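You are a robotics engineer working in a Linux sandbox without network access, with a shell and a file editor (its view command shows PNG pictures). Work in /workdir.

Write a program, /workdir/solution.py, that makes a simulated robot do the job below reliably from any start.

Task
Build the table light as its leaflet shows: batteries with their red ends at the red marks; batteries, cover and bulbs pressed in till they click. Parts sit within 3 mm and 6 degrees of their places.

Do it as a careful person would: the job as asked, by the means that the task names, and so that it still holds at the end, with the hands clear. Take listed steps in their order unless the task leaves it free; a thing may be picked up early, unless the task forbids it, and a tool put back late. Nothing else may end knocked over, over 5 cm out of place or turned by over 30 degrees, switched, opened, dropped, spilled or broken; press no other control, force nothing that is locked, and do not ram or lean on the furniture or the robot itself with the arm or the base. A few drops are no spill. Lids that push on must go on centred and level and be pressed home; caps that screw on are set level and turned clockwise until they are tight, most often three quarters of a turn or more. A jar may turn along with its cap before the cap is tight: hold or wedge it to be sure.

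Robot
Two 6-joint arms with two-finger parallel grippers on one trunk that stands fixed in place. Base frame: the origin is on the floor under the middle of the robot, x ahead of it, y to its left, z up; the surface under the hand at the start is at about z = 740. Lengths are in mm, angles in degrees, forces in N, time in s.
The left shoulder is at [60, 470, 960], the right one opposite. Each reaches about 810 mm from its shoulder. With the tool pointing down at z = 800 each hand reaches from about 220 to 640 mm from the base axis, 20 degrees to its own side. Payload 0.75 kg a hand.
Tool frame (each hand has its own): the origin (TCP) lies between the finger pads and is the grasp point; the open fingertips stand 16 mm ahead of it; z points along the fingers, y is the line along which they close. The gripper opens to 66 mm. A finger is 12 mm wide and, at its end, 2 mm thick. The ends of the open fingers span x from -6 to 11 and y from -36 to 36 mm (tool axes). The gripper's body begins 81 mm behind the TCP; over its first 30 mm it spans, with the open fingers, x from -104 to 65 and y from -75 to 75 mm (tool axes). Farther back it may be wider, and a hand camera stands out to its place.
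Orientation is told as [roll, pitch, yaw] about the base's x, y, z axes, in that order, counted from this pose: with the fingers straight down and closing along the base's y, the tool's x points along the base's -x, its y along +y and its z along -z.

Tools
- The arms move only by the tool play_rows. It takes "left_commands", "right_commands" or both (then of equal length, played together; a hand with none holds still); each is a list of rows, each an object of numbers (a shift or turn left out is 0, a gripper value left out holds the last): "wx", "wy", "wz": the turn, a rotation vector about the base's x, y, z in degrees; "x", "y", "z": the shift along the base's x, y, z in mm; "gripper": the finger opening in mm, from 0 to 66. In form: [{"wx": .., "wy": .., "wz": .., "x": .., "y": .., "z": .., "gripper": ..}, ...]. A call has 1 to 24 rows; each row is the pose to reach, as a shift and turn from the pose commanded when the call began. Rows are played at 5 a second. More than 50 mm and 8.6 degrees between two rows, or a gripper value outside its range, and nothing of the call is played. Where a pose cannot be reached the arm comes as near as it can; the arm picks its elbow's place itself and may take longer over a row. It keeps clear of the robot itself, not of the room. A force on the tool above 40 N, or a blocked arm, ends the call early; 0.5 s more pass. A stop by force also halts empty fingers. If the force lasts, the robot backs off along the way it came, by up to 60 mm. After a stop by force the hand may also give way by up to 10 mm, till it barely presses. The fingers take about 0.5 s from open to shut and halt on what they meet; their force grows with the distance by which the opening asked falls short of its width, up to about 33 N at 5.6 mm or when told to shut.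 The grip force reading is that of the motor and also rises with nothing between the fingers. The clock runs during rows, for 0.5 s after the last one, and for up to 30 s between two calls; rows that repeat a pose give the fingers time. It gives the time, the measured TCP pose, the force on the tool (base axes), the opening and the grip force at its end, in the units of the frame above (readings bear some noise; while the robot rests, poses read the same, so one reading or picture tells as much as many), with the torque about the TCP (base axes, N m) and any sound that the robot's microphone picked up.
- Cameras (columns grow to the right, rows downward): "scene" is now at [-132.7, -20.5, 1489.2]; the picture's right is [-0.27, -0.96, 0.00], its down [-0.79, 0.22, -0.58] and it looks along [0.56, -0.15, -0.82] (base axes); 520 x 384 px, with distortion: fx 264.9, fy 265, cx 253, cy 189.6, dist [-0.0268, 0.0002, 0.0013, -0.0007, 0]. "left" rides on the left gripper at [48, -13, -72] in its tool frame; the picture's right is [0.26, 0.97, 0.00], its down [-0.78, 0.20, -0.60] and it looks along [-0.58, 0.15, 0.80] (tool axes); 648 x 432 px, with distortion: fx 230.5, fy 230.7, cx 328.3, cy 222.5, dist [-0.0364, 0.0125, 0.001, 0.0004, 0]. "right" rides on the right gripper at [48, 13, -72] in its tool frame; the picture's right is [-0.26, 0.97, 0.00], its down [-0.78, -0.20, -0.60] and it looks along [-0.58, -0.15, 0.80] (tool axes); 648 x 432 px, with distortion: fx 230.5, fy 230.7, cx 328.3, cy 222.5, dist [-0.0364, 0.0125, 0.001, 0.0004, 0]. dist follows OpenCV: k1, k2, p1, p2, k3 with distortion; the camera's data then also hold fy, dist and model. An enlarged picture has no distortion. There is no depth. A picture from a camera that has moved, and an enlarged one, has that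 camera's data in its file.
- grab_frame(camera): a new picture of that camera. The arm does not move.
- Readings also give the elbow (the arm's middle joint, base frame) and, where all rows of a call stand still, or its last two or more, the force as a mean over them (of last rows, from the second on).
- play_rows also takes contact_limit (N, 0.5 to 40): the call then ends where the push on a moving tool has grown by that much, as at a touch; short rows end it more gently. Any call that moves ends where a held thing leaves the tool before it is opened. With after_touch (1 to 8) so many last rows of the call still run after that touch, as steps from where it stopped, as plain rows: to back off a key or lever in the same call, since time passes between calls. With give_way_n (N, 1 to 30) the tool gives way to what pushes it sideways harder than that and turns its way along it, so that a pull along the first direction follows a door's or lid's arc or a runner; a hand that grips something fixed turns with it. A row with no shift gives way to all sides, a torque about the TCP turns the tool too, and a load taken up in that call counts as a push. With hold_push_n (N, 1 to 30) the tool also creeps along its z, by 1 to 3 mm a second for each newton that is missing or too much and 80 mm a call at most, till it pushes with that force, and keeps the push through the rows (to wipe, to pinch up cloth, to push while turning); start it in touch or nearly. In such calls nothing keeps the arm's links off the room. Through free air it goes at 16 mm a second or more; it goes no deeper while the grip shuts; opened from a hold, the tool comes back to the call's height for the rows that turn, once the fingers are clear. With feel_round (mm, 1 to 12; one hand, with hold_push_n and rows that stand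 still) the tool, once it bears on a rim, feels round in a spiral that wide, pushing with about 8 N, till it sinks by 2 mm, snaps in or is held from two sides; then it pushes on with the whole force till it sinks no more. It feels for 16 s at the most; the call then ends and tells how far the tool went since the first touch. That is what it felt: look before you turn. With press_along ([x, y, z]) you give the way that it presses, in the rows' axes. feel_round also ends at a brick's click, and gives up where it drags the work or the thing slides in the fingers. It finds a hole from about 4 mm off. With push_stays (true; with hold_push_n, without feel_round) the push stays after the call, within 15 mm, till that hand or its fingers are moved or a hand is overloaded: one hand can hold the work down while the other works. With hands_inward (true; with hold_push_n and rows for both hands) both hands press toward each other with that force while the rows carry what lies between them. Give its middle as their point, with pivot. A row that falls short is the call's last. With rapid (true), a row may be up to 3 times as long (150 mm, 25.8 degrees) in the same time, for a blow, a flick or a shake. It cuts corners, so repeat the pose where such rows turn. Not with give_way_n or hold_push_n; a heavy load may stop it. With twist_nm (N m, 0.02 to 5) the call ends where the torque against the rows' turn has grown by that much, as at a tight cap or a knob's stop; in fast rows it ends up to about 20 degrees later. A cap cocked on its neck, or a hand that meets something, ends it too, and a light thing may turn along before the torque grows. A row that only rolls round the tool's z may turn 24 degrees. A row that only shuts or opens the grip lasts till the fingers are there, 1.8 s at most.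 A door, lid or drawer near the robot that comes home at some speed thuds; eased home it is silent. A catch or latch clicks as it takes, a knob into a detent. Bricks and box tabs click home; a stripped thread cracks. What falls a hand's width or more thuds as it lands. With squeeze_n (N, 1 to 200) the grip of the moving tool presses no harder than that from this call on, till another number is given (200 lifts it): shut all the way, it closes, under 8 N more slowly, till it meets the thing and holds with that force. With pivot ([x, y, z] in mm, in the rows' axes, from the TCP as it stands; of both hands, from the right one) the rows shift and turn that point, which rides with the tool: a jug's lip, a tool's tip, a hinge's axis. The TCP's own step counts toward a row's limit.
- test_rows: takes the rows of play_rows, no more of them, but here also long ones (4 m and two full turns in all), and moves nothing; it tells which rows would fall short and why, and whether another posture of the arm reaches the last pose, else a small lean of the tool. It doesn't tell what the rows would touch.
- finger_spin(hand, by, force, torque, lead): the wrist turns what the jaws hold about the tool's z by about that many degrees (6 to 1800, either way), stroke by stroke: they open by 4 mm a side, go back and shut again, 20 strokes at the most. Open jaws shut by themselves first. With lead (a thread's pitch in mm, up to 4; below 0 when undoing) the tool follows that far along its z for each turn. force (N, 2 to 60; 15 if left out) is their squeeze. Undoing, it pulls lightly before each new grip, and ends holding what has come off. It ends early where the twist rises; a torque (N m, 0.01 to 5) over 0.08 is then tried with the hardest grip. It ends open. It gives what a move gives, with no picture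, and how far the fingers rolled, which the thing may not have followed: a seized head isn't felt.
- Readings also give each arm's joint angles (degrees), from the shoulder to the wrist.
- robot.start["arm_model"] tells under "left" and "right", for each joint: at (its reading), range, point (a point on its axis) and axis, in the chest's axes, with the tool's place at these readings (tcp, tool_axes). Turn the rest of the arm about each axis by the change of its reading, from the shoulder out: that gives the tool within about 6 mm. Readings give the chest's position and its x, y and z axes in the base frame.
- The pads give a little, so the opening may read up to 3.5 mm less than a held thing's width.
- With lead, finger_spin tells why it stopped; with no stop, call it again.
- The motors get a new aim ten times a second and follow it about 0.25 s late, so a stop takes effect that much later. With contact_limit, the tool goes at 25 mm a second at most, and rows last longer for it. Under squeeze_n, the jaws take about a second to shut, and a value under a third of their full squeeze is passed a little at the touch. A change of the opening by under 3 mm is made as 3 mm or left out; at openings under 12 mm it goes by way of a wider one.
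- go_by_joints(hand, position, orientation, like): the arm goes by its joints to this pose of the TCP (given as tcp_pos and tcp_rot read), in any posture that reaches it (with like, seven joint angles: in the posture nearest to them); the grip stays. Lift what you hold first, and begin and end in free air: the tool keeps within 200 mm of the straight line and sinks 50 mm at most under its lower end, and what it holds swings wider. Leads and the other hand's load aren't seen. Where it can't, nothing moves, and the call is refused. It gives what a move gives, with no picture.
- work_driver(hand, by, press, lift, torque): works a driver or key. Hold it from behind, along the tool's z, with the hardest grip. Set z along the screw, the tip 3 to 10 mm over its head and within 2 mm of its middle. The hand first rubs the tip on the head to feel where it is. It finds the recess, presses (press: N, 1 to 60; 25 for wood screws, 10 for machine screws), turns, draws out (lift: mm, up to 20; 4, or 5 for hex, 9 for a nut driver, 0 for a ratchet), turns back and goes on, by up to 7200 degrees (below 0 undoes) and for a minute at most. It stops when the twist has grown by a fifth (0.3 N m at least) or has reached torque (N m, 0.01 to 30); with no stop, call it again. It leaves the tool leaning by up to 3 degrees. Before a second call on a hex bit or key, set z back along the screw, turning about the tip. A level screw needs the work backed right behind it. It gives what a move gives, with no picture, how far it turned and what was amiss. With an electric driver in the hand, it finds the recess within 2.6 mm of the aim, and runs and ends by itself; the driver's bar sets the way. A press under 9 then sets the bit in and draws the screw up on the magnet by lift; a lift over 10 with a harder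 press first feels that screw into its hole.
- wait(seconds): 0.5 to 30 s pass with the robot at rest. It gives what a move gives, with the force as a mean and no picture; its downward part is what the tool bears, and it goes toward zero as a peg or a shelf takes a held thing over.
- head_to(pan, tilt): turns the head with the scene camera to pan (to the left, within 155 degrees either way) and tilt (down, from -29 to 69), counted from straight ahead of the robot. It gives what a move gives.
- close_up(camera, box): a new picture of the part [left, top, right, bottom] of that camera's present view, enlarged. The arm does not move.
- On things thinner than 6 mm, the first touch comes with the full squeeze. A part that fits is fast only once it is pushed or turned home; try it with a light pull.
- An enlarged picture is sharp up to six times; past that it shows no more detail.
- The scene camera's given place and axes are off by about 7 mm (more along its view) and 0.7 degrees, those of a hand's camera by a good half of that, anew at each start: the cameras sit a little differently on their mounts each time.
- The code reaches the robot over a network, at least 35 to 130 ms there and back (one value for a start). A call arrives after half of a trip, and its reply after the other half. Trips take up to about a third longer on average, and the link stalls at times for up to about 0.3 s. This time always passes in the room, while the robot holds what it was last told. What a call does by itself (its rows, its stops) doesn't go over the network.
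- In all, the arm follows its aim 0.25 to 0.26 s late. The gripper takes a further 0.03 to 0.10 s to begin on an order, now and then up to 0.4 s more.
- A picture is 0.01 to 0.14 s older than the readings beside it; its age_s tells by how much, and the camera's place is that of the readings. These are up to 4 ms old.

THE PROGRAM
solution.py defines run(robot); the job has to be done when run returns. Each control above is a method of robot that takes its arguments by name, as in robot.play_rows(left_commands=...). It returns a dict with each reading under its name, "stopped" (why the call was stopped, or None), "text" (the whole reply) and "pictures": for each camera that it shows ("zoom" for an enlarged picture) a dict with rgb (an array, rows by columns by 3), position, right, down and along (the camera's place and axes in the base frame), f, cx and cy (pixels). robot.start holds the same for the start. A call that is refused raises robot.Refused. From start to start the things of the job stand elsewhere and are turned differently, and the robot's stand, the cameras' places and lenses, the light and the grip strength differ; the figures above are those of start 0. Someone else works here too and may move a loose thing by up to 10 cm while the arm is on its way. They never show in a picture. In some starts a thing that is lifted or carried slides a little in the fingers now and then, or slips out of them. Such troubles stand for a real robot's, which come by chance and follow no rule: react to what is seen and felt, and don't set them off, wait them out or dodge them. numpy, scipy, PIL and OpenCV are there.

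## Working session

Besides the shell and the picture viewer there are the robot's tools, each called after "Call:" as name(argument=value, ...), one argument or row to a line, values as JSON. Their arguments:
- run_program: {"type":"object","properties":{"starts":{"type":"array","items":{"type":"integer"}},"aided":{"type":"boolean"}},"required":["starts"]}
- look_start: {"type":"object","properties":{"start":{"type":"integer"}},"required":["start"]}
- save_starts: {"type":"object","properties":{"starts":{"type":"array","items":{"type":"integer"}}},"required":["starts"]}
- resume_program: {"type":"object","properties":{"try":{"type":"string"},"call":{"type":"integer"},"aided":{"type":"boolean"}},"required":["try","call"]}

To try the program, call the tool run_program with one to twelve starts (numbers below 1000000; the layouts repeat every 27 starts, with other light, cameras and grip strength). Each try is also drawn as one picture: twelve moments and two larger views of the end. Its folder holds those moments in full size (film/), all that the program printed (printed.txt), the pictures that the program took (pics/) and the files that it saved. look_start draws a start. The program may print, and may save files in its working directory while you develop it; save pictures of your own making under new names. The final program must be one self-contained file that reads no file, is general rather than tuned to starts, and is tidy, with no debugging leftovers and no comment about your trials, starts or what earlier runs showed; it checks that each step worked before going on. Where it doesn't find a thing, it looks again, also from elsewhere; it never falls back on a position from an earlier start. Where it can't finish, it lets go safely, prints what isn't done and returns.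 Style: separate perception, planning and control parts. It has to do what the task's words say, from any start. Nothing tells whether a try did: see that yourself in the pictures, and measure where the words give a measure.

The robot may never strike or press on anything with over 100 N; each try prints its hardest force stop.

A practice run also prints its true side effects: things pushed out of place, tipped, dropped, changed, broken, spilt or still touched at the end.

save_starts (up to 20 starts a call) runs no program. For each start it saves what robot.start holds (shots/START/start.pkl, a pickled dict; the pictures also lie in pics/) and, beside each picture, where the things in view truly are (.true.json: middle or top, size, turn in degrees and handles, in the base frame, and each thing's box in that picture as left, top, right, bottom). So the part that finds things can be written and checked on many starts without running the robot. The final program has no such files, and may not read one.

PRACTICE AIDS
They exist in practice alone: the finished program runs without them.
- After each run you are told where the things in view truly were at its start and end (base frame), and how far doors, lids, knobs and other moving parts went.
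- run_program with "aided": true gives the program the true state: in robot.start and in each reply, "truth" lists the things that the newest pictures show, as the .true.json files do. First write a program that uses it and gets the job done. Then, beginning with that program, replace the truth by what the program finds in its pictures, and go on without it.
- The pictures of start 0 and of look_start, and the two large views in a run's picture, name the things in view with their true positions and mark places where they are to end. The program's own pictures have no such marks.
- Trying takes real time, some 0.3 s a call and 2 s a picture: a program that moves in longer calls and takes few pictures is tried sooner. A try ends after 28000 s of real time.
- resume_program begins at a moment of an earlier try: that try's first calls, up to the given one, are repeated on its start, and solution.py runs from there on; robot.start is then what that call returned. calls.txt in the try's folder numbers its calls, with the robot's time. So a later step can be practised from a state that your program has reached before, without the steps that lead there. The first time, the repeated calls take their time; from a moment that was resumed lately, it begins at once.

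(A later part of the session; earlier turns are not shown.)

```bash
cd /workdir && cat src/m_control.py src/n_scout.py
```

```text
# ======================================================================================
# Control, part 1: moving a soft arm
# ======================================================================================

# A joint rests short of its aim, by LAG_UP after it went up and by LAG_DOWN after it went down.
LAG_UP = np.array([0.25, -0.35, -0.05, 0.25, 0.2, 0.4])
LAG_DOWN = np.array([-0.3, -1.6, -1.2, -0.2, -0.2, -0.35])
STIFFNESS = np.array([3.5, 3.8, 4.5, 1.0, 2.2, 0.5])  # N m for a degree
PLAY = LAG_UP - LAG_DOWN
AIM_JITTER = 0.3  # mm by which the motors' aim is off anew with each shift
RANDOM = np.random.default_rng(0)


class Trouble(Exception):
    """A step did not go as planned."""


class Backlash:
    """Many guesses at how far each joint's aim may lead or trail it before the joint moves."""

    def __init__(self, lag, slack, count=400):
        scatter = RANDOM.normal(size=(3, count, 6))
        self.width = PLAY * np.exp(0.25 * scatter[0])
        self.lead = lag + self.width * np.clip((1 - slack) / 2 + 0.2 * scatter[1], 0, 1) + 0.06 * scatter[2]

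    def follows(self, lag, count=None):
        """How far the joints move, by each of so many guesses, when their aim is lag ahead."""
        return lag - np.clip(lag, self.lead[:count] - self.width[:count], self.lead[:count])

    def learn(self, lag, moved, jitter):
        """Keeps the guesses that explain how the joints moved."""
        self.lead += 0.02 * RANDOM.standard_t(3, size=self.lead.shape)
        self.width *= np.exp(0.02 * RANDOM.normal(size=self.lead.shape))
        errors = self.follows(lag + jitter * RANDOM.normal(size=(8, *self.lead.shape))) - moved
        for j, weight in enumerate(((1 + (errors / 0.07) ** 2) ** -3).sum(axis=0).T):
            kept = RANDOM.choice(len(weight), len(weight), p=weight / weight.sum())
            self.lead[:, j], self.width[:, j] = self.lead[kept, j], self.width[kept, j]


class Arm:
    """One arm: what it reads, what it is told, and where that truly puts the tool."""

    def __init__(self, robot, hand, calibration):
        self.robot, self.hand, self.calibration = robot, hand, calibration
        self.take(robot.start)
        self.lens = robot.start["pictures"][hand]
        self.said_mount = inv(forward(hand, self.q)) @ said_pose(self.lens)
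        self.aim, self.slack, self.opening = self.q.copy(), np.zeros(6), FULL_OPENING
        self.clicks, self.load, self.backlash = 0, None, None
        self.misses, self.astray = [], False  # tool poses at which work failed; whether the aim is in doubt

    def take(self, reply):
        self.reply, self.q = reply, read_posture(reply, self.hand)
        self.width, self.squeeze = reply[self.hand + "_width"], reply[self.hand + "_finger_force"]
        self.force = np.array(reply[self.hand + "_ft_force"], float)

    @property
    def offsets(self):
        return self.calibration.offsets(self.hand)

    @property
    def mount(self):
        return self.said_mount @ self.calibration.mount_error(self.hand)

    @property
    def tool(self):
        return self.tool_at(self.q)

    def tool_at(self, q):
        return forward(self.hand, q + self.offsets)

    def posture_for(self, T):
        return inverse(self.hand, T) - self.offsets

    def view_from(self, T):
        """A stand-in for the view that the open hand's camera would have with the tool at T."""
        return View(self.lens["rgb"], 1.1 * self.lens["f"], (self.lens["cx"], self.lens["cy"]), T @ self.mount,
                    finger_blinds(self.mount, FULL_OPENING))

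    def reset_to(self, q):
        """Goes to a posture by the robot's own way, which leaves no doubt about the aim."""
        T = forward(self.hand, q)
        turn = Rotation.from_matrix(T[:3, :3] @ TOOL_DOWN).as_euler("xyz", degrees=True)
        before = self.q
        self.call("go_by_joints", hand=self.hand, position=T[:3, 3].tolist(), orientation=turn.tolist(),
                  like=np.insert(q, 2, 0.0).tolist())
        self.aim, self.slack, self.astray = np.array(q, float), np.clip(self.q - before, -1, 1), False

    def call(self, control, **arguments):
        """Has the robot move. Raises Trouble if it refuses, is stopped or falls short."""
        try:
            self.take(getattr(self.robot, control)(**arguments))
        except self.robot.Refused as refusal:
            raise Trouble(f"the {self.hand} arm refused: {refusal}") from None
        self.clicks += any(sound in str(self.reply.get("heard")) for sound in ("snap", "click"))
        note('heard', what=self.reply['heard']) if 'heard' in self.reply else None  #D
        fault = self.reply["stopped"] or next((key for key in self.reply if "out of reach" in key), None)
        if fault:
            self.aim, self.slack, self.astray = self.q.copy(), np.zeros(6), True
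            raise Trouble(f"the {self.hand} arm stopped: {fault}")

    def play(self, aims, opening=None, **options):
        """Plays one row for each aim."""
        self.opening = self.opening if opening is None else float(np.clip(opening, 0, FULL_OPENING))
        for first in range(0, len(aims), 24):
            part, origin = aims[first:first + 24], forward(self.hand, self.aim)
            rows = [dict(zip(("x", "y", "z", "wx", "wy", "wz"), twist_between(origin, T).tolist()))
                    for T in forward(self.hand, np.array(part))]
            if opening is not None:
                rows = [dict(row, gripper=self.opening) for row in rows]
            self.call("play_rows", **{self.hand + "_commands": rows}, **options)
            for aim in part:
                self.slack = np.clip(self.slack + 2 * (aim - self.aim) / PLAY, -1, 1)
                self.aim = np.array(aim)

    def follow(self, postures, opening=None, speed=44.0, rest=0):
        """Moves through the postures at up to speed mm a row, aiming ahead by the joints' lag."""
        slack, aims, at = self.slack, [], self.q
        for goal in postures:
            for q in in_steps(self.hand, [at, goal], speed, 7.0 * speed / 44)[1:]:
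                slack = np.clip(slack + 3 * (q - at) / PLAY, -1, 1)
                aims.append(q + LAG_DOWN + (slack + 1) / 2 * PLAY)
                at = q
            aims.append(aims[-1])
        aims = in_steps(self.hand, [self.aim, *aims[:-1]], *((140, 24) if speed > 50 else (49, 8.4)))[1:]
        self.play([*aims, *[aims[-1]] * rest], opening, **({"rapid": True} if speed > 50 else {}))

    @property
    def sag(self):
        """How far the aim is off the joints in free air, apart from their play."""
        return self.aim - self.q - self.slack * PLAY / 2

    def glide(self, T, step=10.0, sag=None, **options):
        """Moves the tool straight to T, at step mm a row, aiming as far off as the joints now sag."""
        twist, sag = twist_between(self.tool, T), self.sag if sag is None else sag
        count = int(max(np.linalg.norm(twist[:3]) / step, np.linalg.norm(twist[3:]) / 5)) + 1
        slack, at, aims = self.slack, self.q, []
        for k in range(1, count + 1):
            q = self.posture_for(twist_pose(twist * k / count, self.tool[:3, 3]) @ self.tool)
            slack = np.clip(slack + (q - at) / 0.08, -1, 1)
            aims.append(q + sag + slack * PLAY / 2)
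            at = q
        self.play([*in_steps(self.hand, [self.aim, *aims], 49, 8.4)[1:], aims[-1]], **options)
        self.backlash = Backlash(self.aim - self.q, self.slack)

    def creep(self, point, goal):
        """Shifts the aim once, so that a point of the tool is likely to come nearest to the goal.
        A shift without a turn is what the arm makes most surely."""
        origin, centre = forward(self.hand, self.aim), apply(self.tool, point)
        moves = jacobian(self.hand, self.q + self.offsets, centre)[:3]
        turns = np.linalg.inv(jacobian(self.hand, self.aim, origin[:3, 3]))[:, :3]
        jitter = AIM_JITTER * RANDOM.normal(size=(24, 3)) @ turns.T
        miss = shift = goal - centre
        for scatter in (5, 2, 0.6, 0.2):
            shifts = np.vstack([shift, shift + scatter * RANDOM.normal(size=(150, 3))])
            lag = (self.aim - self.q + shifts @ turns.T)[:, None]
            made = self.backlash.follows(lag + jitter, len(jitter))
            onward = self.backlash.follows(lag - made - 3 * turns[:, 2], len(jitter))
            cost = (miss - made @ moves.T) ** 2 @ (1, 1, 0.12) + (onward @ moves.T + 3 * UP) ** 2 @ (0.3, 0.3, 0.02)
            shift = shifts[(cost.mean(axis=1) + 0.0005 * (shifts ** 2).sum(axis=1)).argmin()]
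        count, before = int(np.linalg.norm(shift) / 8) + 1, self.q
        self.play([inverse(self.hand, shifted(origin, shift * k / count)) for k in [*range(1, count + 1), count]])
        self.backlash.learn(self.aim - before, self.q - before, AIM_JITTER * np.linalg.norm(turns, axis=1))
        note('~creep', hand=self.hand, miss=miss, shift=shift, left=goal - apply(self.tool, point), dq=self.q - before, lag=self.aim - self.q)  #D

    def close_in(self, point, goal, tolerance, up=UP):
        """Lowers a point of the tool to the goal in ever smaller steps, till it is within the
        tolerance of it sideways or is held up. Gives how far it stays above."""
        free, over = self.force @ up, np.inf
        for k in range(9):
            off, before = apply(self.tool, point) - goal, over
            over, aside = off @ up, np.linalg.norm(np.cross(off, up))
            held_up = self.force @ up - free > 6 and before - over < 1.5
            if over < 1.3 and aside < tolerance * (1 + k / 8) or held_up or k > 5 and over > 4:
                break
            self.creep(point, goal + max(0.45 * over - 1, over - 12, 0) * up)
        note('close', k=k, off=apply(self.tool, point) - goal)  #D
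        return (apply(self.tool, point) - goal) @ up

    def lowered(self, aim, by):
        return aim + self.posture_for(shifted(self.tool, -by * UP)) - self.q

    def press(self, aim, point, newtons, stir=0.0):
        """Presses straight down at a point of the tool, from the aim at which it just touches.
        The aim then goes round in a spiral, up to stir mm wide."""
        J = jacobian(self.hand, self.q + self.offsets, apply(self.tool, point))
        aims = list(np.linspace(self.aim, aim - newtons * np.degrees(J[2]) / 1000 / STIFFNESS, 4)[1:])
        widths = stir * np.array([0.4, 0.5, 0.6, 0.7, 0.8, 0.9, 1, 1, 1, 1, 1, 1, 0.5, 0] if stir else [0])
        shifts = widths[:, None] * about(2, 60 * np.arange(len(widths)))[:, 0]
        self.play(aims + list(inverse(self.hand, shifted(forward(self.hand, aims[-1]), shifts))))

    def relax(self, sag):
        """Takes the load off the tool and leaves it where it is."""
        self.play(np.linspace(self.aim, self.q + sag, 4)[1:])
        self.slack = np.zeros(6)

    def set_opening(self, opening, **options):
        self.play([self.aim] * 3, opening, **options)


# ======================================================================================
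# Control, part 2: looking round the bench
# ======================================================================================

ROOF = block("roof", (150, 760), (-700, 700), (700, 882))
# Where a hand looks at its side of the bench: (x from the middle of the mat, distance, lean).
SIDE_STOPS = [(0, 330, 20), (110, 290, 30), (-130, 290, 30), (0, 300, 35)]
BASE_STOPS = [(260, 45), (230, 55)]
HEAD_POSES = [(0, 52), (-7, 47), (7, 57)]


class Crew:
    """Both arms and the cameras. One arm works at a time, while the other is parked."""

    def __init__(self, robot):
        self.calibration = Calibration()
        self.eyes = Eyes(robot, self.calibration)
        self.arms = [Arm(robot, hand, self.calibration) for hand in SIDE]

    def travel(self, arm, goal, things, opening=None):
        self.park(things, but=arm)
        way, room = route(arm, goal, things, max(arm.width, opening or 0), arm.load)
        note('travel', goal=goal.round(), room=room, n=len(way)) if room < 3 else None  #D
        arm.follow(way, opening, speed=90 if arm.load is None else 44, rest=3)
        note('~travel', hand=arm.hand, q=arm.q, goal=goal, lag=arm.aim - arm.q, slack=arm.slack)  #D

    def park(self, things, but=None):
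        for arm in self.arms:
            goal, speed = (PARKED, 90) if arm.load is None else (READY, 44)
            if arm is not but and np.abs(arm.q - goal).max() > 10:
                arm.follow(route(arm, goal, things, arm.width, arm.load)[0], speed=speed)

    def back_off(self, arm):
        """After a stop, lifts the hand clear and makes sure of its aim again."""
        for _ in range(3):
            if arm.astray:
                with suppress(Trouble):
                    arm.follow([raised(arm, arm.q, np.clip(TABLE_Z + 190 - arm.tool[2, 3], 25, 110))], speed=20)
                    arm.reset_to(raised(arm, arm.q, 8))

    def retire(self, arm, bench):
        """Parks an arm; what it still holds is set down on its mat first."""
        self.back_off(arm)
        if arm.load is not None:
            mat = bench.tray if arm.hand == "left" else bench.mat
            load = apply(arm.tool, arm.load)
            above = shifted(arm.tool, apply(mat.T, (-90, -115, 60)) - (*load.mean(axis=0)[:2], load[:, 2].min()))
            self.travel(arm, arm.posture_for(above), bench.obstacles())
            arm.glide(shifted(above, -50 * UP), 8)
            arm.set_opening(FULL_OPENING)
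            arm.load = None
        self.park(bench.obstacles(), but=next(other for other in self.arms if other is not arm))


class Scout:
    """Finds out what is where."""

    def __init__(self, crew):
        self.crew, self.calibration, self.eyes = crew, crew.calibration, crew.eyes
        self.bench, self.marks, self.views = None, [], []

    def survey(self):
        """Maps the bench, calibrates the arms on it and reads the leaflet; gives the leaflet's steps."""
        for arm in self.crew.arms:
            arm.reset_to(PARKED)
        steps = None
        for pan, tilt in HEAD_POSES:
            self.eyes.aim_head(pan, tilt)
            if self.bench is None:
                self._map_bench()
            if self.bench is not None:
                steps = self._read_leaflet()
            if steps:
                break
        else:
            raise Trouble("the base, the mats or the leaflet cannot be made out")
        self.bench.seats = [seat for step in steps for seat in step]
        self._tour(self.crew.arms, calibrating=True)
        self.marks.remove(self.bench.base)
        self._search()
        return steps

    def _map_bench(self):
        view = self.eyes.overview()
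        found = [find_base(view, BASE)]
        if found[0][0] is None:
            return
        y, aside = found[0][0].T[1, 3], np.arange(190, 350, 60)
        found += [find_mat(view, "tray", TRAY, y + aside), find_mat(view, "mat", MAT, y - aside)]
        wide = self.eyes.from_head([(x, y, z) for x, z in ((590, TABLE_Z), (900, 1020)) for y in (-420, 400)])
        leaflet = find_leaflet(wide)[0]
        note('wide', wide, [leaflet] if leaflet else [])  #D
        if leaflet is None or any(thing is None for thing, _ in found):
            return
        for thing, fit in found:
            self.calibration.add_landmark(thing.name, thing.T)
            self.calibration.sight(view, thing.name, fit)
        self.calibration.solve()
        self.marks, self.views = [thing for thing, _ in found], [view]
        self.bench = Bench(*self.marks, leaflet)
        self.leaflet_seen = (wide, inv(wide.T) @ leaflet.T)

    def _read_leaflet(self):
        wide, seen = self.leaflet_seen
        leaflet = self.bench.leaflet
        leaflet.T = self.calibration.camera(wide.source) @ seen
        view = self.eyes.from_head(apply(leaflet.T, [(0, y, z) for y in (-215, 215) for z in (-5, 300)]))
        leaflet.T = track(leaflet, [view], (), spread(4, 4, 4, 0.5, 0.5, 1)).T
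        self.leaflet_seen = (view, inv(view.T) @ leaflet.T)
        reading = read_leaflet(view, leaflet)
        note('leaflet', view, [leaflet], reading=reading)  #D
        return reading and building_steps(*reading)

    def _side_of(self, arm):
        """The mat on an arm's side, and spots all over the ground where parts of that side may be."""
        mat, ys = (self.bench.tray, (-240, 201)) if arm.hand == "left" else (self.bench.mat, (-160, 201))
        return mat, apply(mat.T, [(x, y, 10) for x in range(-200, 201, 40) for y in range(*ys, 40)])

    def _cover(self, views, spots):
        """How well the views show each spot; each steep view adds 1."""
        return sum((view.shows(spots) * np.clip((unit(view.eye - spots)[:, 2] - 0.6) / 0.3, 0, 1)
                    for view in views if view.source[0] != "scene"), np.zeros(len(spots)))

    def _tour(self, arms, calibrating=False):
        for arm in arms:
            mat = self._side_of(arm)[0]
            for k, (x, distance, lean) in enumerate(SIDE_STOPS):
                self.look_at(arm, apply(mat.T, (x, 0, 15)), distance, lean, mat, calibrating)
                if calibrating and k == 0:
                    self._sight_fingers(arm, mat)
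                if calibrating and k % 2 == 0:
                    self.look_at(arm, self.bench.base.centre, *BASE_STOPS[k // 2], self.bench.base, True)

    def _sight_fingers(self, arm, mat):
        """Finds where the hand's camera sits, by how its fingers show against the bright mat."""
        ends = [(x, y, z) for x in (-15, 18) for y in (-52, 52) for z in (-14, 20)]
        q = np.vstack([self._viewpoints(arm, apply(mat.T, (x, y, 0)), 235, 40)
                       for x in (-70, 0, 70) for y in (-60, 60)])
        eyes = (arm.tool_at(q) @ arm.mount)[:, None, :3, 3]
        rays = apply(arm.tool_at(q), JAWS.marks[::10, :3]) - eyes
        behind = eyes + rays * (eyes[..., 2:] - TABLE_Z) / np.maximum(-rays[..., 2:], 1)
        costs = outside_by(np.abs(apply(inv(mat.T), behind)[..., :2]) - (150, 105)).clip(0).mean(axis=1)
        views = []
        for _ in range(4):
            best = q[(costs + np.abs(q - arm.q).max(axis=1) / 40).argmin()]
            costs += 25 * np.exp(-np.abs(q - best).max(axis=1) / 30)
            self.crew.travel(arm, best, self.ceiling, FULL_OPENING)
            views.append(self.eyes.from_hand(arm, apply(arm.tool, ends)))
            fit = find_fingers(views, arm.said_mount)
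            note('fingers', views[-1], share=fit.share, n=fit.count, off=twist_between(np.eye(4), fit.T))  #D
            if fit.share > 0.98 - 0.04 * len(views) and len(views) > 1:
                break
        self.calibration.sight_fingers(arm.hand, arm.said_mount, fit)

    @property
    def ceiling(self):
        """What a hand keeps clear of while it looks round."""
        return [ROOF, TRUNK, Thing("leaflet", LEAFLET, self.bench.leaflet.T, berth=25.0)]

    def _viewpoints(self, arm, target, distance, lean):
        q = np.vstack([viewpoints(arm, target, distance * k, lean) for k in (1, 1.25)])
        return q[arm_gaps(arm, q, FULL_OPENING, self.ceiling).min(axis=1) > 0] if len(q) else q

    def look_at(self, arm, target, distance, lean, mark=None, calibrating=False):
        """Takes a view of the target from above; None if the arm finds no place for that."""
        bench, calibration = self.bench, self.calibration
        q = self._viewpoints(arm, target, distance, lean)
        if not len(q):
            return None
        spots = apply(mark.T, mark.corners) if mark is bench.base else self._side_of(arm)[1]
        spots = spots if mark else target + 50 * directions(20) * [1, 1, 0.3]
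        eyes = (arm.tool_at(q) @ arm.mount)[:, None, :3, 3]
        cover = in_sight(arm, q, spots, FULL_OPENING) * np.clip((unit(eyes - spots)[..., 2] - 0.6) / 0.3, 0, 1)
        score = (3 if mark is bench.base else 20) * (cover * 0.3 ** self._cover(self.views, spots)).mean(axis=1)
        score -= np.abs(q - arm.q).max(axis=1) / 100
        if calibrating:
            score += [calibration.gain((arm.hand, each, forward(arm.hand, each) @ arm.said_mount), target, mark.name)
                      for each in q]
        self.crew.travel(arm, q[score.argmax()], self.ceiling, FULL_OPENING)
        view = self.eyes.from_hand(arm, np.vstack([target, spots[in_sight(arm, arm.q[None], spots, FULL_OPENING)[0]]]), 0.55)
        sighted = [self._sight(view, thing) for thing in sorted(self.marks, key=lambda thing: thing is not mark)]
        note('tour', view, self.marks, hand=arm.hand, q=arm.q.round(), ok=sighted)  #D
        if any(sighted) or not calibrating:
            self.views.append(view)
        return view

    def _sight(self, view, mark):
        """Betters the calibration by a landmark, if the view shows enough of it."""
        calibration = self.calibration
        if len(visible_edges(view, mark.shape, mark.T)) < 50 or view.scale(mark.centre) < 0.7:
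            return False
        doubt = 2 * calibration.doubt(view.source, mark.centre, mark.name)
        fit = align(mark, [view], (), doubt + spread(3, 3, 3, 1, 1, 1), 2, track(mark, [view], (), doubt).T)
        if fit.share < 0.6 or fit.count < 50:
            return False
        calibration.sight(view, mark.name, fit)
        calibration.solve()
        for thing in self.marks:
            thing.T = calibration.landmark(thing.name)
        for each in (view, *self.views):
            each.T = calibration.camera(each.source)
        leaflet_view, seen = self.leaflet_seen
        self.bench.leaflet.T = calibration.camera(leaflet_view.source) @ seen
        return True

    def _search(self, rounds=3):
        """Finds the loose parts in the views, and looks again where some are missing or doubtful."""
        bench, checked = self.bench, []
        for more in range(rounds, -1, -1):
            bench.parts = [part for part in bench.parts if part not in bench.loose or part.credit > TRUSTED
                           or not any(view.shows(part.centre).any() for view in self.views)]
            search = Search(bench, self.views)
            if "cover" in bench.missing():
                search.find_cover()
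            if not bench.clutter and self.views[0].source[0] == "scene":
                search.find_clutter()
            for name in sorted(set(bench.missing()) & set(KINDS), key=lambda name: -KINDS[name].stencils[0].shape.radius):
                search.find(KINDS[name], bench.missing()[name])
            for part in bench.loose:
                bench.settle(part)
            doubtful = [part.centre for part in bench.loose if part.credit <= TRUSTED
                        and all(np.linalg.norm(part.centre - point) > 25 for point in checked)]
            note('search', missing=bench.missing(), doubtful=' '.join(f'{p.name[:6]}{p.centre[:2].round()}{p.credit:.2f}' for p in bench.loose if p.credit <= .55))  #D
            if not more or not (doubtful or bench.missing()):
                break
            for point in doubtful[:3]:
                checked.append(point)
                self._look_closer(point)
            for arm in self._arms_for(bench.missing()):
                spots = self._side_of(arm)[1]
                for _ in range(2):
                    nearby = np.linalg.norm(spots[:, None] - spots, axis=2) < 70
                    self._look_closer(spots[(nearby @ 0.2 ** self._cover(self.views, spots)).argmax()])

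    def _arms_for(self, names):
        hands = {"right" if name == "cover" or "shade" in name else "left" for name in names}
        return [arm for arm in self.crew.arms if arm.hand in hands]

    def _look_closer(self, point):
        for arm in sorted(self.crew.arms, key=lambda arm: np.linalg.norm(SHOULDER[arm.hand] - point)):
            if self.look_at(arm, point, 230, 45) is not None:
                return

    def seek(self, lost):
        """Seeks a part that is not where it was: round there first, then all over the bench."""
        self.bench.forget(lost)
        self.views, known = [], self.bench.loose
        if self.bench.base.distance(lost.centre[None] * [1, 1, 0] + TABLE_Z * UP)[0] < 30:
            self.find_base()
        if lost.name in self.bench.missing():
            self._look_closer(np.r_[lost.centre[:2], TABLE_Z + 15])
        if self.views:
            self._search(rounds=0)
        if lost.name in self.bench.missing() or any(part.credit <= TRUSTED for part in self.bench.loose
                                                    if part not in known):
            self.take_stock()
        for part in self.bench.loose:
            if part.shape is lost.shape and np.linalg.norm(part.centre - lost.centre) < 12:
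                part.credit, part.refusals = FOUND_AGAIN, lost.refusals

    def take_stock(self):
        """Forgets the loose parts, and finds them and the base afresh."""
        bench = self.bench
        self.crew.park(bench.obstacles())
        self.eyes.aim_head(*HEAD_POSES[0])
        self.views = [self.eyes.overview()]
        bench.parts = bench.riders
        self.find_base(self.views[0])
        self._tour(self._arms_for(bench.missing()))
        self._search()

    def find_base(self, overview=None):
        """Finds the base again, near where it was or else anywhere, and checks what is on it."""
        bench = self.bench
        for pan, tilt in HEAD_POSES:
            if overview is None:
                self.crew.park(bench.obstacles())
                self.eyes.aim_head(pan, tilt)
                overview = self.eyes.overview()
            fit = refind_base(overview, Joined([bench.base, *bench.riders]), bench.base.T)
            note('base', overview, [Thing('base', Joined([bench.base, *bench.riders]), fit.T)], share=fit.share, place=flat_place(fit.T)) if fit else None  #D
            if fit:
                x, y, _ = overview.at_height(overview.project(fit.T[:3, 3]), TABLE_Z)
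                bench.move_base(flat_pose(x, y, flat_place(fit.T)[2]))
                return self._check_seats(overview)
            overview = None
        raise Trouble("the base cannot be found")

    def _check_seats(self, view):
        """Puts the map right where a part has left its seat, or where a lost one stands in a seat."""
        bench = self.bench
        for seat in bench.seats:
            if seat.part and not seat.clicks:
                fit = gauge_seated(seat.part, view, bench)
                note('check', name=seat.name, share=fit.share, n=fit.count) if fit.share < .65 else None  #D
                if fit.count > 45 and fit.share < 0.4:
                    print(f"A {seat.name} has left its place.")
                    bench.forget(seat.part)
            elif not seat.part and seat.name in set(bench.missing()) & set(KINDS) and not (seat.on and not seat.on.part):
                part = Thing(seat.name, seat.shape, shifted(bench.base.T @ seat.T, 2 * seat.clicks * UP))
                fit = gauge_seated(part, view, bench)
                note('checkfree', name=seat.name, share=fit.share, n=fit.count) if fit.share > .4 else None  #D
                if fit.count > 45 and fit.share > 0.62 and likeness_of(part, view, bench) > 0.35:
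                    bench.parts.append(part)
                    if not seat.clicks:
                        bench.seat(part, seat)
```

```bash
cd /workdir && cat src/k_plan.py
```

```text
# ======================================================================================
# Planning, part 2: how to hold a part, and with which arm to move it
# ======================================================================================

HOVER = 45.0
PICK_GAPS = {6.0: 0.0, 3.0: 0.4, 1.5: 1.4}  # room beside each pad, and what it costs
PUT_GAPS = {7.0: 0.0, 3.0: 0.3}
RELAY_COST = 2.5
FULL_SQUEEZE = 200.0


class Grip:
    """A way to hold a part: the tool's pose T in its frame, and the width between the pads."""

    def __init__(self, T, width, squeeze, cost):
        self.T, self.width, self.squeeze, self.cost = T, width, squeeze, cost


def grips_across(width, spot, depth, squeeze, costs):
    """Grips along the part's y, one for each tilt; at a tilt above 0 the camera is low. The pads
    meet the spot depth mm ahead of the TCP, a thin part that lies with their lower corner."""
    grips = []
    for tilt, cost in costs.items():
        R = about(1, -tilt) @ TOOL_DOWN
        corner = 2.6 * np.sign(tilt) * np.cos(np.radians(tilt)) * (abs(tilt) > 35 and width < 20)
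        grips.append(Grip(pose(R, spot - R @ (PAD_X - corner, 0, depth)), width, squeeze, cost))
    return grips


def grips_endwise(length, depth, squeeze, cost):
    turns = [np.array([[0, 0, 1], [side, 0, 0], [0, side, 0]]) for side in (-1, 1)]
    return [Grip(pose(R, length / 2 * UP - R @ (PAD_X, 0, depth)), length, squeeze, cost) for R in turns]


def either_way(costs, extra=0.0):
    return {side * tilt: cost + extra * (side < 0) for tilt, cost in costs.items() for side in (1, -1)}


def grips_for(thing):
    if thing.name == "stem":
        dish = thing.shape.length - 16.5
        return (grips_across(39.0, dish * UP, 8.0, FULL_SQUEEZE, {
                    5: 0.4, 15: 0.1, 25: 0, 35: 0.1, 43: 0.3, 50: 0.4, 57: 0.5, 65: 0.8, 75: 1.1, 90: 1.2,
                    -15: 1.0, -55: 1.2, -65: 1.2, -75: 1.3, -90: 1.3})
                + grips_across(14.8, (PEG + dish) / 2 * UP, 10.0, FULL_SQUEEZE,
                               either_way({75: 1.3, 90: 1.2, 105: 1.2, 120: 1.3, 135: 1.5})))
    if thing.name == "bulb":
        return (grips_across(15.0, 24.5 * UP, 11.2, FULL_SQUEEZE, {
                    10: 0, 30: 0, 45: 0.2, 55: 0, 62: 0.05, 70: 0.2, 80: 0.5, 90: 0.9, -45: 0.7, -60: 0.6,
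                    -70: 0.7, -80: 0.9, -90: 0.9, **either_way({105: 1, 120: 1, 135: 1.2})})
                + grips_endwise(BULB.length, 12.5, 12, 1.0))
    if thing.name == "battery":
        return (grips_across(14.0, 24.5 * UP, 11.2, FULL_SQUEEZE,
                             either_way({90 + lean: (lean / 45) ** 2 for lean in range(-50, 51, 10)}))
                + grips_endwise(BATTERY_WITH_NUB, 12.0, 20, 0.5))
    if thing.name == "cover":
        return grips_across(29.0, 13 * UP, 9.0, FULL_SQUEEZE, {tilt: (tilt / 45) ** 2 for tilt in range(-45, 46, 9)})
    if thing.name == "base":
        width, height = (29.0, 41) if thing.shape is COVERED_BASE else (21.9, 37)
        return [grip for x in (0, -49, 49) for grip in grips_across(
            width, np.array([x, HOLDER_Y, height]), 13.0, FULL_SQUEEZE,
            {tilt: (tilt / 60) ** 2 + abs(x) / 40 for tilt in range(-50, 51, 10)})]
    return grips_across(37.5, 28 * UP, 9.0, 12, {
        0: 0.1, 10: 0, 20: 0, 30: 0.15, 40: 0.4, 50: 0.9, 65: 1.2, 80: 1.6, -12: 0.4, -25: 0.7, -40: 0.85, -55: 1.2})


def spins(shape, step):
    """The turns about its z that leave a part looking the same."""
    return pose(about(2, np.arange(0, 360, step if isinstance(shape, Turned) else 180)))


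def levelled(shape, T):
    """The pose of a part that looks as it does at T, with its y level if it is round."""
    if not isinstance(shape, Turned):
        return T
    return on_axis(T[:3, 3], T[:3, 2]) @ pose(about(2, np.degrees(np.arctan2(T[1, 2], T[0, 2]))))


def lying(shape):
    """The pose in which a round part lies on the plane z = 0, its middle over the origin."""
    z, r = np.array([spot for profile, _ in shape.pieces for spot in profile], float).T
    rise = np.radians(np.arange(0, 25, 0.25))[:, None]
    heights = (r * np.cos(rise) - (z - shape.length / 2) * np.sin(rise)).max(axis=1)
    axis = np.array([np.cos(rise[heights.argmin(), 0]), 0, np.sin(rise[heights.argmin(), 0])])
    return on_axis(heights.min() * UP - shape.length / 2 * axis, axis)


def strain(q):
    """What it costs to work in a posture: near its limits an arm is hard to set finely."""
    room = np.minimum(q - JOINT_LOW, JOINT_HIGH - q)
    cost = np.exp(-np.maximum(room, 0) / 7).sum(axis=-1) + 0.25 * (q[..., 3] / 90) ** 2
    return np.where(room.min(axis=-1) > 2, cost, np.inf)


def way_in(T):
    """The way up from tool poses that keeps a part midway between the fingers."""
    across = T[..., :3, 1]
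    return unit(UP - across * across[..., 2:])


def pose_costs(arm, tools, openings, things=None, hover=HOVER, leeway=0.0):
    """What it costs to come down to each tool pose from hover mm above. The room counts only
    where things are given, and is taken as larger by the leeway."""
    costs = np.full(tools.shape[:-2], np.inf)
    level = (np.abs(tools[..., 2, 1]) < 0.55) & (tools[..., 2, 2] < 0.05)
    tools, openings = tools[level], np.broadcast_to(openings, level.shape)[level]
    low, high = (arm.posture_for(shifted(tools, height * way_in(tools))) for height in (0, hover))
    cost = 2 * tools[:, 2, 1] ** 2 + (strain(low) + strain(high)) / 2
    cost[np.abs(high - low).max(axis=1) > 14 + hover / 4] = np.inf
    for miss in arm.misses:
        cost += np.exp(-(((tools - miss)[:, :3] / (0.5, 0.5, 0.5, 25)) ** 2).sum(axis=(1, 2)))
    for share in (0, 0.25, 0.55, 1) if things else ():
        left = np.flatnonzero(np.isfinite(cost))
        if len(left):
            room = arm_gaps(arm, low[left] + share * (high - low)[left], openings[left], things)
            cost[left] += crowding(room + leeway, things) / (1 + 6 * share)
    costs[level] = cost
    return costs


class Reach:
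    """For each grip of a part at the pose T: an arm's best tool pose there, the opening, and the
    cost. Gaps tell what each room beside the pads costs."""

    def __init__(self, arm, shape, T, grips, gaps, things, hover=HOVER, leeway=0.0):
        tools = levelled(shape, T) @ spins(shape, 10) @ np.array([grip.T for grip in grips])[:, None]
        self.costs, self.openings = np.full(len(grips), np.inf), np.zeros(len(grips))
        self.tools = tools[:, 0].copy()
        things = [*things, Thing("itself", shape, T, berth=-0.5, care=0.0)]
        for gap, extra in gaps.items():
            openings = np.minimum(np.array([grip.width for grip in grips]) + 2 * gap, FULL_OPENING)
            asked = np.flatnonzero(self.costs > extra + 0.4)
            costs = pose_costs(arm, tools[asked], openings[asked, None], things, hover, leeway) + extra
            for i, cost in zip(asked, costs):
                if cost.min() < self.costs[i]:
                    self.costs[i], self.tools[i], self.openings[i] = cost.min(), tools[i, cost.argmin()], openings[i]


class Spot:
    """Where to put a part: a pose, the thing whose sight guides it there, if any, and the heights
    as for a seat."""

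    def __init__(self, T, guide=None, entry=0.0, clear=0.0, seat=None):
        self.guide, self.entry, self.clear, self.seat = guide, entry, clear, seat
        self.local, self.hover = inv(guide.T) @ T if guide else T, clear + 28.0
        self.clicks, self.tolerance = (seat.clicks, seat.tolerance) if seat else (False, 0.5)

    @property
    def T(self):
        return self.guide.T @ self.local if self.guide else self.local


class Move:
    """A part's way to a spot: the arm, its grip, and the tool's pose and opening at the pick.
    Onward tells what each grip in each arm would cost from there on."""

    def __init__(self, cost, arm, part, grip, tool, opening, spot, onward):
        self.cost, self.arm, self.part, self.spot, self.onward = cost, arm, part, spot, onward
        self.grip, self.tool, self.opening = grip, tool, opening


class Planner:
    """Chooses arms, grips and spots."""

    def __init__(self, arms, bench):
        self.arms, self.bench, self.base_weighed = list(arms), bench, None

    def spot_of(self, seat):
        guide = seat.on.part if seat.on else self.bench.base
        return Spot(self.bench.base.T @ seat.T, guide, seat.entry, seat.clear, seat)

    def picks(self, arm, part, leeway=0.0):
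        return Reach(arm, part.shape, part.T, grips_for(part), PICK_GAPS, self.bench.obstacles(but=part),
                     leeway=leeway)

    def puts(self, arm, part, spot, grips=None, leeway=0.0):
        reach = Reach(arm, part.shape, spot.T, grips or grips_for(part), PUT_GAPS,
                      self.bench.obstacles(but=part), spot.hover, leeway)
        if spot.guide and spot.guide.name == "stem":
            others = [Thing(part.name, part.shape, shifted(spot.T, spot.hover * UP)), *self.bench.riders]
            others.remove(spot.guide)
            for i in np.flatnonzero(np.isfinite(reach.costs)):
                view = arm.view_from(shifted(reach.tools[i], spot.hover * UP))
                shown = len(visible_edges(view, spot.guide.shape, spot.guide.T, others))
                reach.costs[i] += 3 * np.exp(-shown / 20) if shown > 24 - 2 * leeway else np.inf
        return reach

    def put_pose(self, arm, part, spot, grip):
        """The tool's pose and its opening for putting a held part on the spot, or None."""
        for leeway in (0, 2, 4):
            reach = self.puts(arm, part, spot, [grip], leeway)
            if np.isfinite(reach.costs[0]):
                return reach.tools[0], reach.openings[0]
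        return None

    def seat_for(self, arm, part, grip):
        """The spot of the next seat to try a held part in, or None if this grip reaches none.
        The seat that is hardest for other grips is taken first."""
        spots = [self.spot_of(seat) for seat in self.bench.seats_for(part)]
        spots = [spot for spot in spots if self.puts(arm, part, spot, [grip], 1.0).costs[0] < 1.5 * RELAY_COST]
        return max(spots, key=lambda spot: np.minimum(self.puts(arm, part, spot).costs, 4).sum(), default=None)

    def rest_for(self, arm, part, grip, but):
        """The nearest other spot where a held part can wait, or None."""
        rests = [rest for rest in self.resting_spots(part) if np.linalg.norm(rest.T - but.T) > 30]
        holds = spins(part.shape, 30) @ grip.T
        rests.sort(key=lambda rest: pose_costs(arm, rest.T @ holds, 0.0).min() - (rest.guide is not None)
                   + np.linalg.norm(rest.T[:3, 3] - part.centre) / 300)
        return next((rest for rest in rests[:25] if self.put_pose(arm, part, rest, grip) is not None), None)

    def _move(self, part, picks, onward, spot):
        """The cheapest move, from each arm's picks and what each grip in each arm costs further on."""
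        grips = grips_for(part)
        costs = np.array([pick.costs for pick in picks]) + onward + [grip.cost for grip in grips]
        a, g = np.unravel_index(costs.argmin(), costs.shape)
        return Move(costs[a, g], self.arms[a], part, grips[g], picks[a].tools[g], picks[a].openings[g], spot,
                    onward)

    def revised(self, move):
        """The move, suited to where its part is now seen; it keeps its grip if it can."""
        for leeway in (0.0, 2.5):
            picks = [self.picks(arm, move.part, leeway) for arm in self.arms]
            for pick in picks:
                pick.costs += 0.02 * np.minimum([np.linalg.norm(twist_between(move.tool, T)) for T in pick.tools], 50)
            better = self._move(move.part, picks, move.onward, move.spot)
            if np.isfinite(better.cost):
                return better
        return None

    def look_posture(self, move, failed=()):
        """A posture near the pick from which the part shows well, unlike those that have failed."""
        arm, part, things = move.arm, move.part, self.bench.obstacles()
        hover = shifted(move.tool, HOVER * way_in(move.tool))
        tools = np.array([hover] + [shifted(move.tool @ pose(p=(-x, 0, -z)), up * UP)
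                                    for x in (-12, 8, 28) for z in (25, 45, 70) for up in (10, 35)])
        q = arm.posture_for(tools)
        room = arm_gaps(arm, q, FULL_OPENING, things).min(axis=1)
        others = self.bench.sight_blockers(but=part)
        shown = np.array([len(visible_edges(arm.view_from(T), part.shape, part.T, others)) for T in tools])
        score = shown / max(shown.max(), 1) - np.linalg.norm(tools[:, :3, 3] - hover[:3, 3], axis=1) / 250
        score -= np.maximum(8 - room, 0) / 5 + np.maximum(3 - joint_room(q), 0)
        score -= sum(np.exp(-np.abs(q - other).max(axis=1) / 10) for other in failed)
        return q[score.argmax()]

    def next_move(self, seats, leeway=0.0):
        """The next move toward filling the seats, low ones first; None if there is none. The
        parts are shared out so that all seats together cost least."""
        wanted = [seat.rank for part in self.bench.loose for seat in self.bench.seats_for(part) if seat in seats]
        rank, ends = max(wanted, default=None), {}
        for seat in seats:
            for part in [part for part in self.bench.loose if part.shape is seat.shape][:1]:
                ends[seat] = np.array([self.puts(arm, part, self.spot_of(seat), leeway=leeway).costs
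                                       for arm in self.arms])
        later = sum(np.min([np.minimum(ends[seat], 3.5) for seat in ends if seat.rank == other], axis=0)
                    for other in {seat.rank for seat in ends} - {rank})
        ends = {seat: cost + 0.3 * later for seat, cost in ends.items() if seat.rank == rank}
        seats = list(ends)
        parts = [part for part in self.bench.loose if set(self.bench.seats_for(part)) & set(seats)]
        picks = {part: [self.picks(arm, part, leeway) for arm in self.arms] for part in parts}
        moves = {(part, seat): self._move(part, picks[part], ends[seat], self.spot_of(seat))
                 for part in parts for seat in seats if part.shape is seat.shape}
        costs = np.array([[min(moves[part, seat].cost, 9) if (part, seat) in moves else 99 for seat in seats]
                          for part in parts]).reshape(len(parts), len(seats))
        pairs = [(parts[i], seats[k]) for i, k in zip(*linear_sum_assignment(costs)) if costs[i, k] < 99]
        pairs.sort(key=lambda pair: min(moves[pair].cost, 9) + apply(pair[1].T, pair[0].corners)[:, 2].max() / 6)
        for part, seat in pairs:
            options = [moves[part, seat]]
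            if options[0].cost > 1.5 * RELAY_COST:
                options.append(self.relay(part, picks[part], ends[seat]))
            best = min(options, key=lambda move: move.cost)
            if np.isfinite(best.cost):
                return best
        return None

    def resting_spots(self, part):
        """Free places where the part can wait: holes of the racks, and level ground."""
        bench, spots = self.bench, []
        others = [thing for thing in bench.obstacles(but=part) if thing not in (TABLE, bench.mat, bench.tray)]
        holes, depth = {"stem": (RACK_HOLES, PEG), "bulb": (SMALL_RACK_HOLES, PIN)}.get(part.name, ([], 0))
        for hole in holes:
            hole = apply(bench.tray.T, hole)
            if all(other.distance(hole + [[0, 0, 5], [0, 0, 45]]).min() > 22 for other in others):
                spots.append(Spot(pose(p=hole - depth * UP), bench.tray, depth, depth))
        upright = part.name == "cover" or "shade" in part.name
        front = bench.tray.centre[0] - 165
        places = np.array([(x, y, yaw) for x in np.arange(front + 25, front + 330, 30)
                           for y in np.arange(bench.mat.centre[1] - 90, bench.tray.centre[1] + 215, 30)
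                           for yaw in range(0, 1 if "shade" in part.name else 180 if upright else 360, 45)])
        at_rest = np.eye(4) if upright else lying(part.shape)
        corners = apply(at_rest, part.corners)
        lo, hi = corners.min(axis=0) - 12, corners.max(axis=0) + 12
        ground = np.array([(x, y, 0.0) for x in np.linspace(lo[0], hi[0], 8) for y in np.linspace(lo[1], hi[1], 4)])
        points = apply(flat_pose(*places.T), ground)
        floor = bench.floor(points)
        points[..., 2] = floor + 8
        free = (np.ptp(floor, axis=1) == 0) & (floor[:, 0] < TABLE_Z + BOARD_TOP) & (points[..., 0].min(axis=1) > front)
        free &= gaps(points, np.zeros(len(ground)), others).min(axis=1) > 8
        return spots + [Spot(T) for T in flat_pose(*places[free].T, floor[free, 0]) @ at_rest]

    def relay(self, part, picks, ends):
        """The first move of the cheapest way over one or two resting spots, given what each grip in
        each arm costs at the end. A spot's room is reckoned only once the way leads over it."""
        grips, rests = grips_for(part), self.resting_spots(part)
        own = np.array([grip.cost for grip in grips])
        first = np.array([pick.costs for pick in picks]) + own
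        if not (rests and np.isfinite(first).any() and np.isfinite(ends).any()):
            return self._move(part, picks, np.inf, None)
        holds = spins(part.shape, 30) @ np.array([grip.T for grip in grips])[:, None]
        there = np.array([[pose_costs(arm, rest.T @ holds, 0.0).min(axis=1) for arm in self.arms] for rest in rests])
        there, known = there + 0.5, np.zeros(len(rests), bool)
        for attempt in range(60):
            doubt = np.where(known, 0.0, attempt / 30)
            last = (there + own + ends).min(axis=(1, 2)) + RELAY_COST + doubt
            hops = there + last[:, None, None]
            onward = (there + own + np.minimum(ends, hops.min(axis=0))).reshape(len(rests), -1)
            totals = (there + first).min(axis=(1, 2)) + onward.min(axis=1) + doubt
            i = totals.argmin()
            a, g = np.unravel_index(onward[i].argmin(), ends.shape)
            way = [i] if ends[a, g] <= hops[:, a, g].min() else [i, hops[:, a, g].argmin()]
            if not np.isfinite(totals[i]) or known[way].all():
                return self._move(part, picks, there[i] + onward[i].min() + RELAY_COST, rests[i])
            for k in (k for k in way if not known[k]):
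                there[k], known[k] = [self.puts(arm, part, rests[k]).costs for arm in self.arms], True
        return self._move(part, picks, np.inf, None)

    def clearing_move(self, part):
        """A move that takes the part well away from where it is, or None."""
        picks = [self.picks(arm, part) for arm in self.arms]
        rests = [rest for rest in self.resting_spots(part) if np.linalg.norm(rest.T[:2, 3] - part.centre[:2]) > 110]
        rests.sort(key=lambda rest: (rest.guide is None, np.linalg.norm(rest.T[:2, 3] - part.centre[:2])))
        moves = [self._move(part, picks, [self.puts(arm, part, rest).costs for arm in self.arms], rest)
                 for rest in rests[:5] + rests[5:200:13]]
        return min((move for move in moves if np.isfinite(move.cost)), key=lambda move: move.cost, default=None)

    def in_the_way(self, seats):
        """The loose things that stand near the seats or the parts for them, the nearest first."""
        parts = [part for part in self.bench.loose if any(part.shape is seat.shape for seat in seats)]
        points = np.array([part.centre for part in parts] + [self.spot_of(seat).T[:3, 3] for seat in seats])
        near = {other: np.linalg.norm((points - other.centre)[:, :2], axis=1).min() - other.middle[2]
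                for other in self.bench.loose if parts and other not in parts}
        return sorted((other for other in near if near[other] < 70), key=near.get)

    def base_cost(self, places, seats):
        """How hard the seats would be to fill with the base at each of the places."""
        total = np.zeros(len(places))
        for seat in seats:
            grips = [grip for grip in grips_for(seat) if grip.cost < (0.4 if seat.name == "stem" else 0.9)
                     and grip.width < 45 and (seat.name != "bulb" or grip.T[2, 2] > -0.6)]
            local = levelled(seat.shape, seat.T) @ spins(seat.shape, 30) @ np.array([grip.T for grip in grips])[:, None]
            own = np.repeat([grip.cost for grip in grips], local.shape[1])
            local = local.reshape(-1, 4, 4)
            level = (np.abs(local[:, 2, 1]) < 0.1) & (local[:, 2, 2] < 0)
            tools, costs = places[:, None] @ local[level], [np.full(len(places), 8.0)]
            for arm in self.arms:
                cost = strain(arm.posture_for(shifted(tools, 20 * UP))) + own[level]
                cost[apply(tools, HAND_CORNERS)[..., 0].min(axis=-1) < 190] = np.inf
                nearer = "right" if seat.name == "cover" or "shade" in seat.name else "left"
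                relay = RELAY_COST * (arm.hand != nearer) * (1 + (seat.name == "cover"))
                costs.append(np.sort(cost, axis=1)[:, :2].clip(0, 6).mean(axis=1) + relay)
            total += np.min(costs, axis=0)
        return total

    def base_fits(self, places, margin):
        """Whether the base, at each of the places, stays so far from the other things."""
        bench = self.bench
        rim = np.vstack([outline_edges((-125, 125), (-55, 55), z, ANY, 8)[:, :3] for z in (5, 28)])
        things = [bench.tray, bench.mat, bench.leaflet, *bench.loose]
        points = apply(places, rim)
        return ((gaps(points, np.zeros(len(rim)), things).min(axis=1) > margin)
                & (points[..., 0].min(axis=1) > max(bench.tray.centre[0] - 190, 215)))

    def base_is_settled(self):
        """Whether the base is still about where no drag was found to be of use."""
        return self.base_weighed is not None and np.linalg.norm(twist_between(self.base_weighed, self.bench.base.T)) < 35

    def best_drag(self, least_gain, urgent=()):
        """The arm, its grip and the base's poses for a drag that eases the job, or None. Seats
        that are urgent count threefold."""
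        bench, grips = self.bench, grips_for(self.bench.base)
        seats = [seat for seat in bench.seats if seat.part is None] + 2 * list(urgent)
        here = flat_place(bench.base.T)
        middle = (bench.tray.centre[1] + bench.mat.centre[1]) / 2
        places = np.array([(x, y, here[2] + turn) for x in np.arange(330, max(here[0], 450) + 1, 24)
                           for y in middle + np.arange(-100, 101, 20) for turn in range(-90, 91, 15)])
        places = places[self.base_fits(flat_pose(*places.T), 9)]
        effort = np.linalg.norm((places - here) / (200, 200, 45), axis=1)
        costs = self.base_cost(flat_pose(*places.T), seats) + effort
        limit = self.base_cost(bench.base.T[None], seats)[0] - least_gain
        flipped = pose(about(2, 180.0), (2 * PAD_X, 0, 0))
        grips += [Grip(grip.T @ flipped, grip.width, grip.squeeze, grip.cost) for grip in grips]
        riders = bench.riders
        skins = apply(bench.base.T @ np.array([grip.T for grip in grips]), gripper_skin(grips[0].width + 10))
        room = gaps(skins, np.zeros(skins.shape[1]), [TABLE] + [part for part in riders if part.name != "cover"]).min(axis=1)
        grips = [grip for grip, gap in zip(grips, room) if gap > 1.5]
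        holds = np.array([grip.T for grip in grips])
        things = [thing for thing in bench.obstacles(but=bench.base) if thing not in riders]
        snug = next((gap for gap in (4, 0) if self.base_fits(bench.base.T[None], gap)[0]), -3)
        for i in np.argsort(costs)[:150]:
            if costs[i] > limit or not grips:
                break
            for turn_from in (0.0, 0.5):
                share = np.linspace(0, 1, 13)[:, None]
                share = np.c_[share, share, np.clip((share - turn_from) / (1 - turn_from), 0, 1)]
                path = flat_pose(*(here + share * (places[i] - here)).T)
                if not self.base_fits(path[1:], snug).all():
                    continue
                for arm in self.arms:
                    tools = path[None, ::3] @ holds[:, None]
                    cost = pose_costs(arm, tools, grips[0].width + 10, things)
                    smooth = np.abs(np.diff(arm.posture_for(tools), axis=1)).max(axis=(1, 2)) < 45
                    cost = np.where(smooth, cost.max(axis=1), np.inf) + [grip.cost for grip in grips]
                    if np.isfinite(cost.min()):
                        return arm, grips[cost.argmin()], path
        self.base_weighed = bench.base.T
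        return None
```

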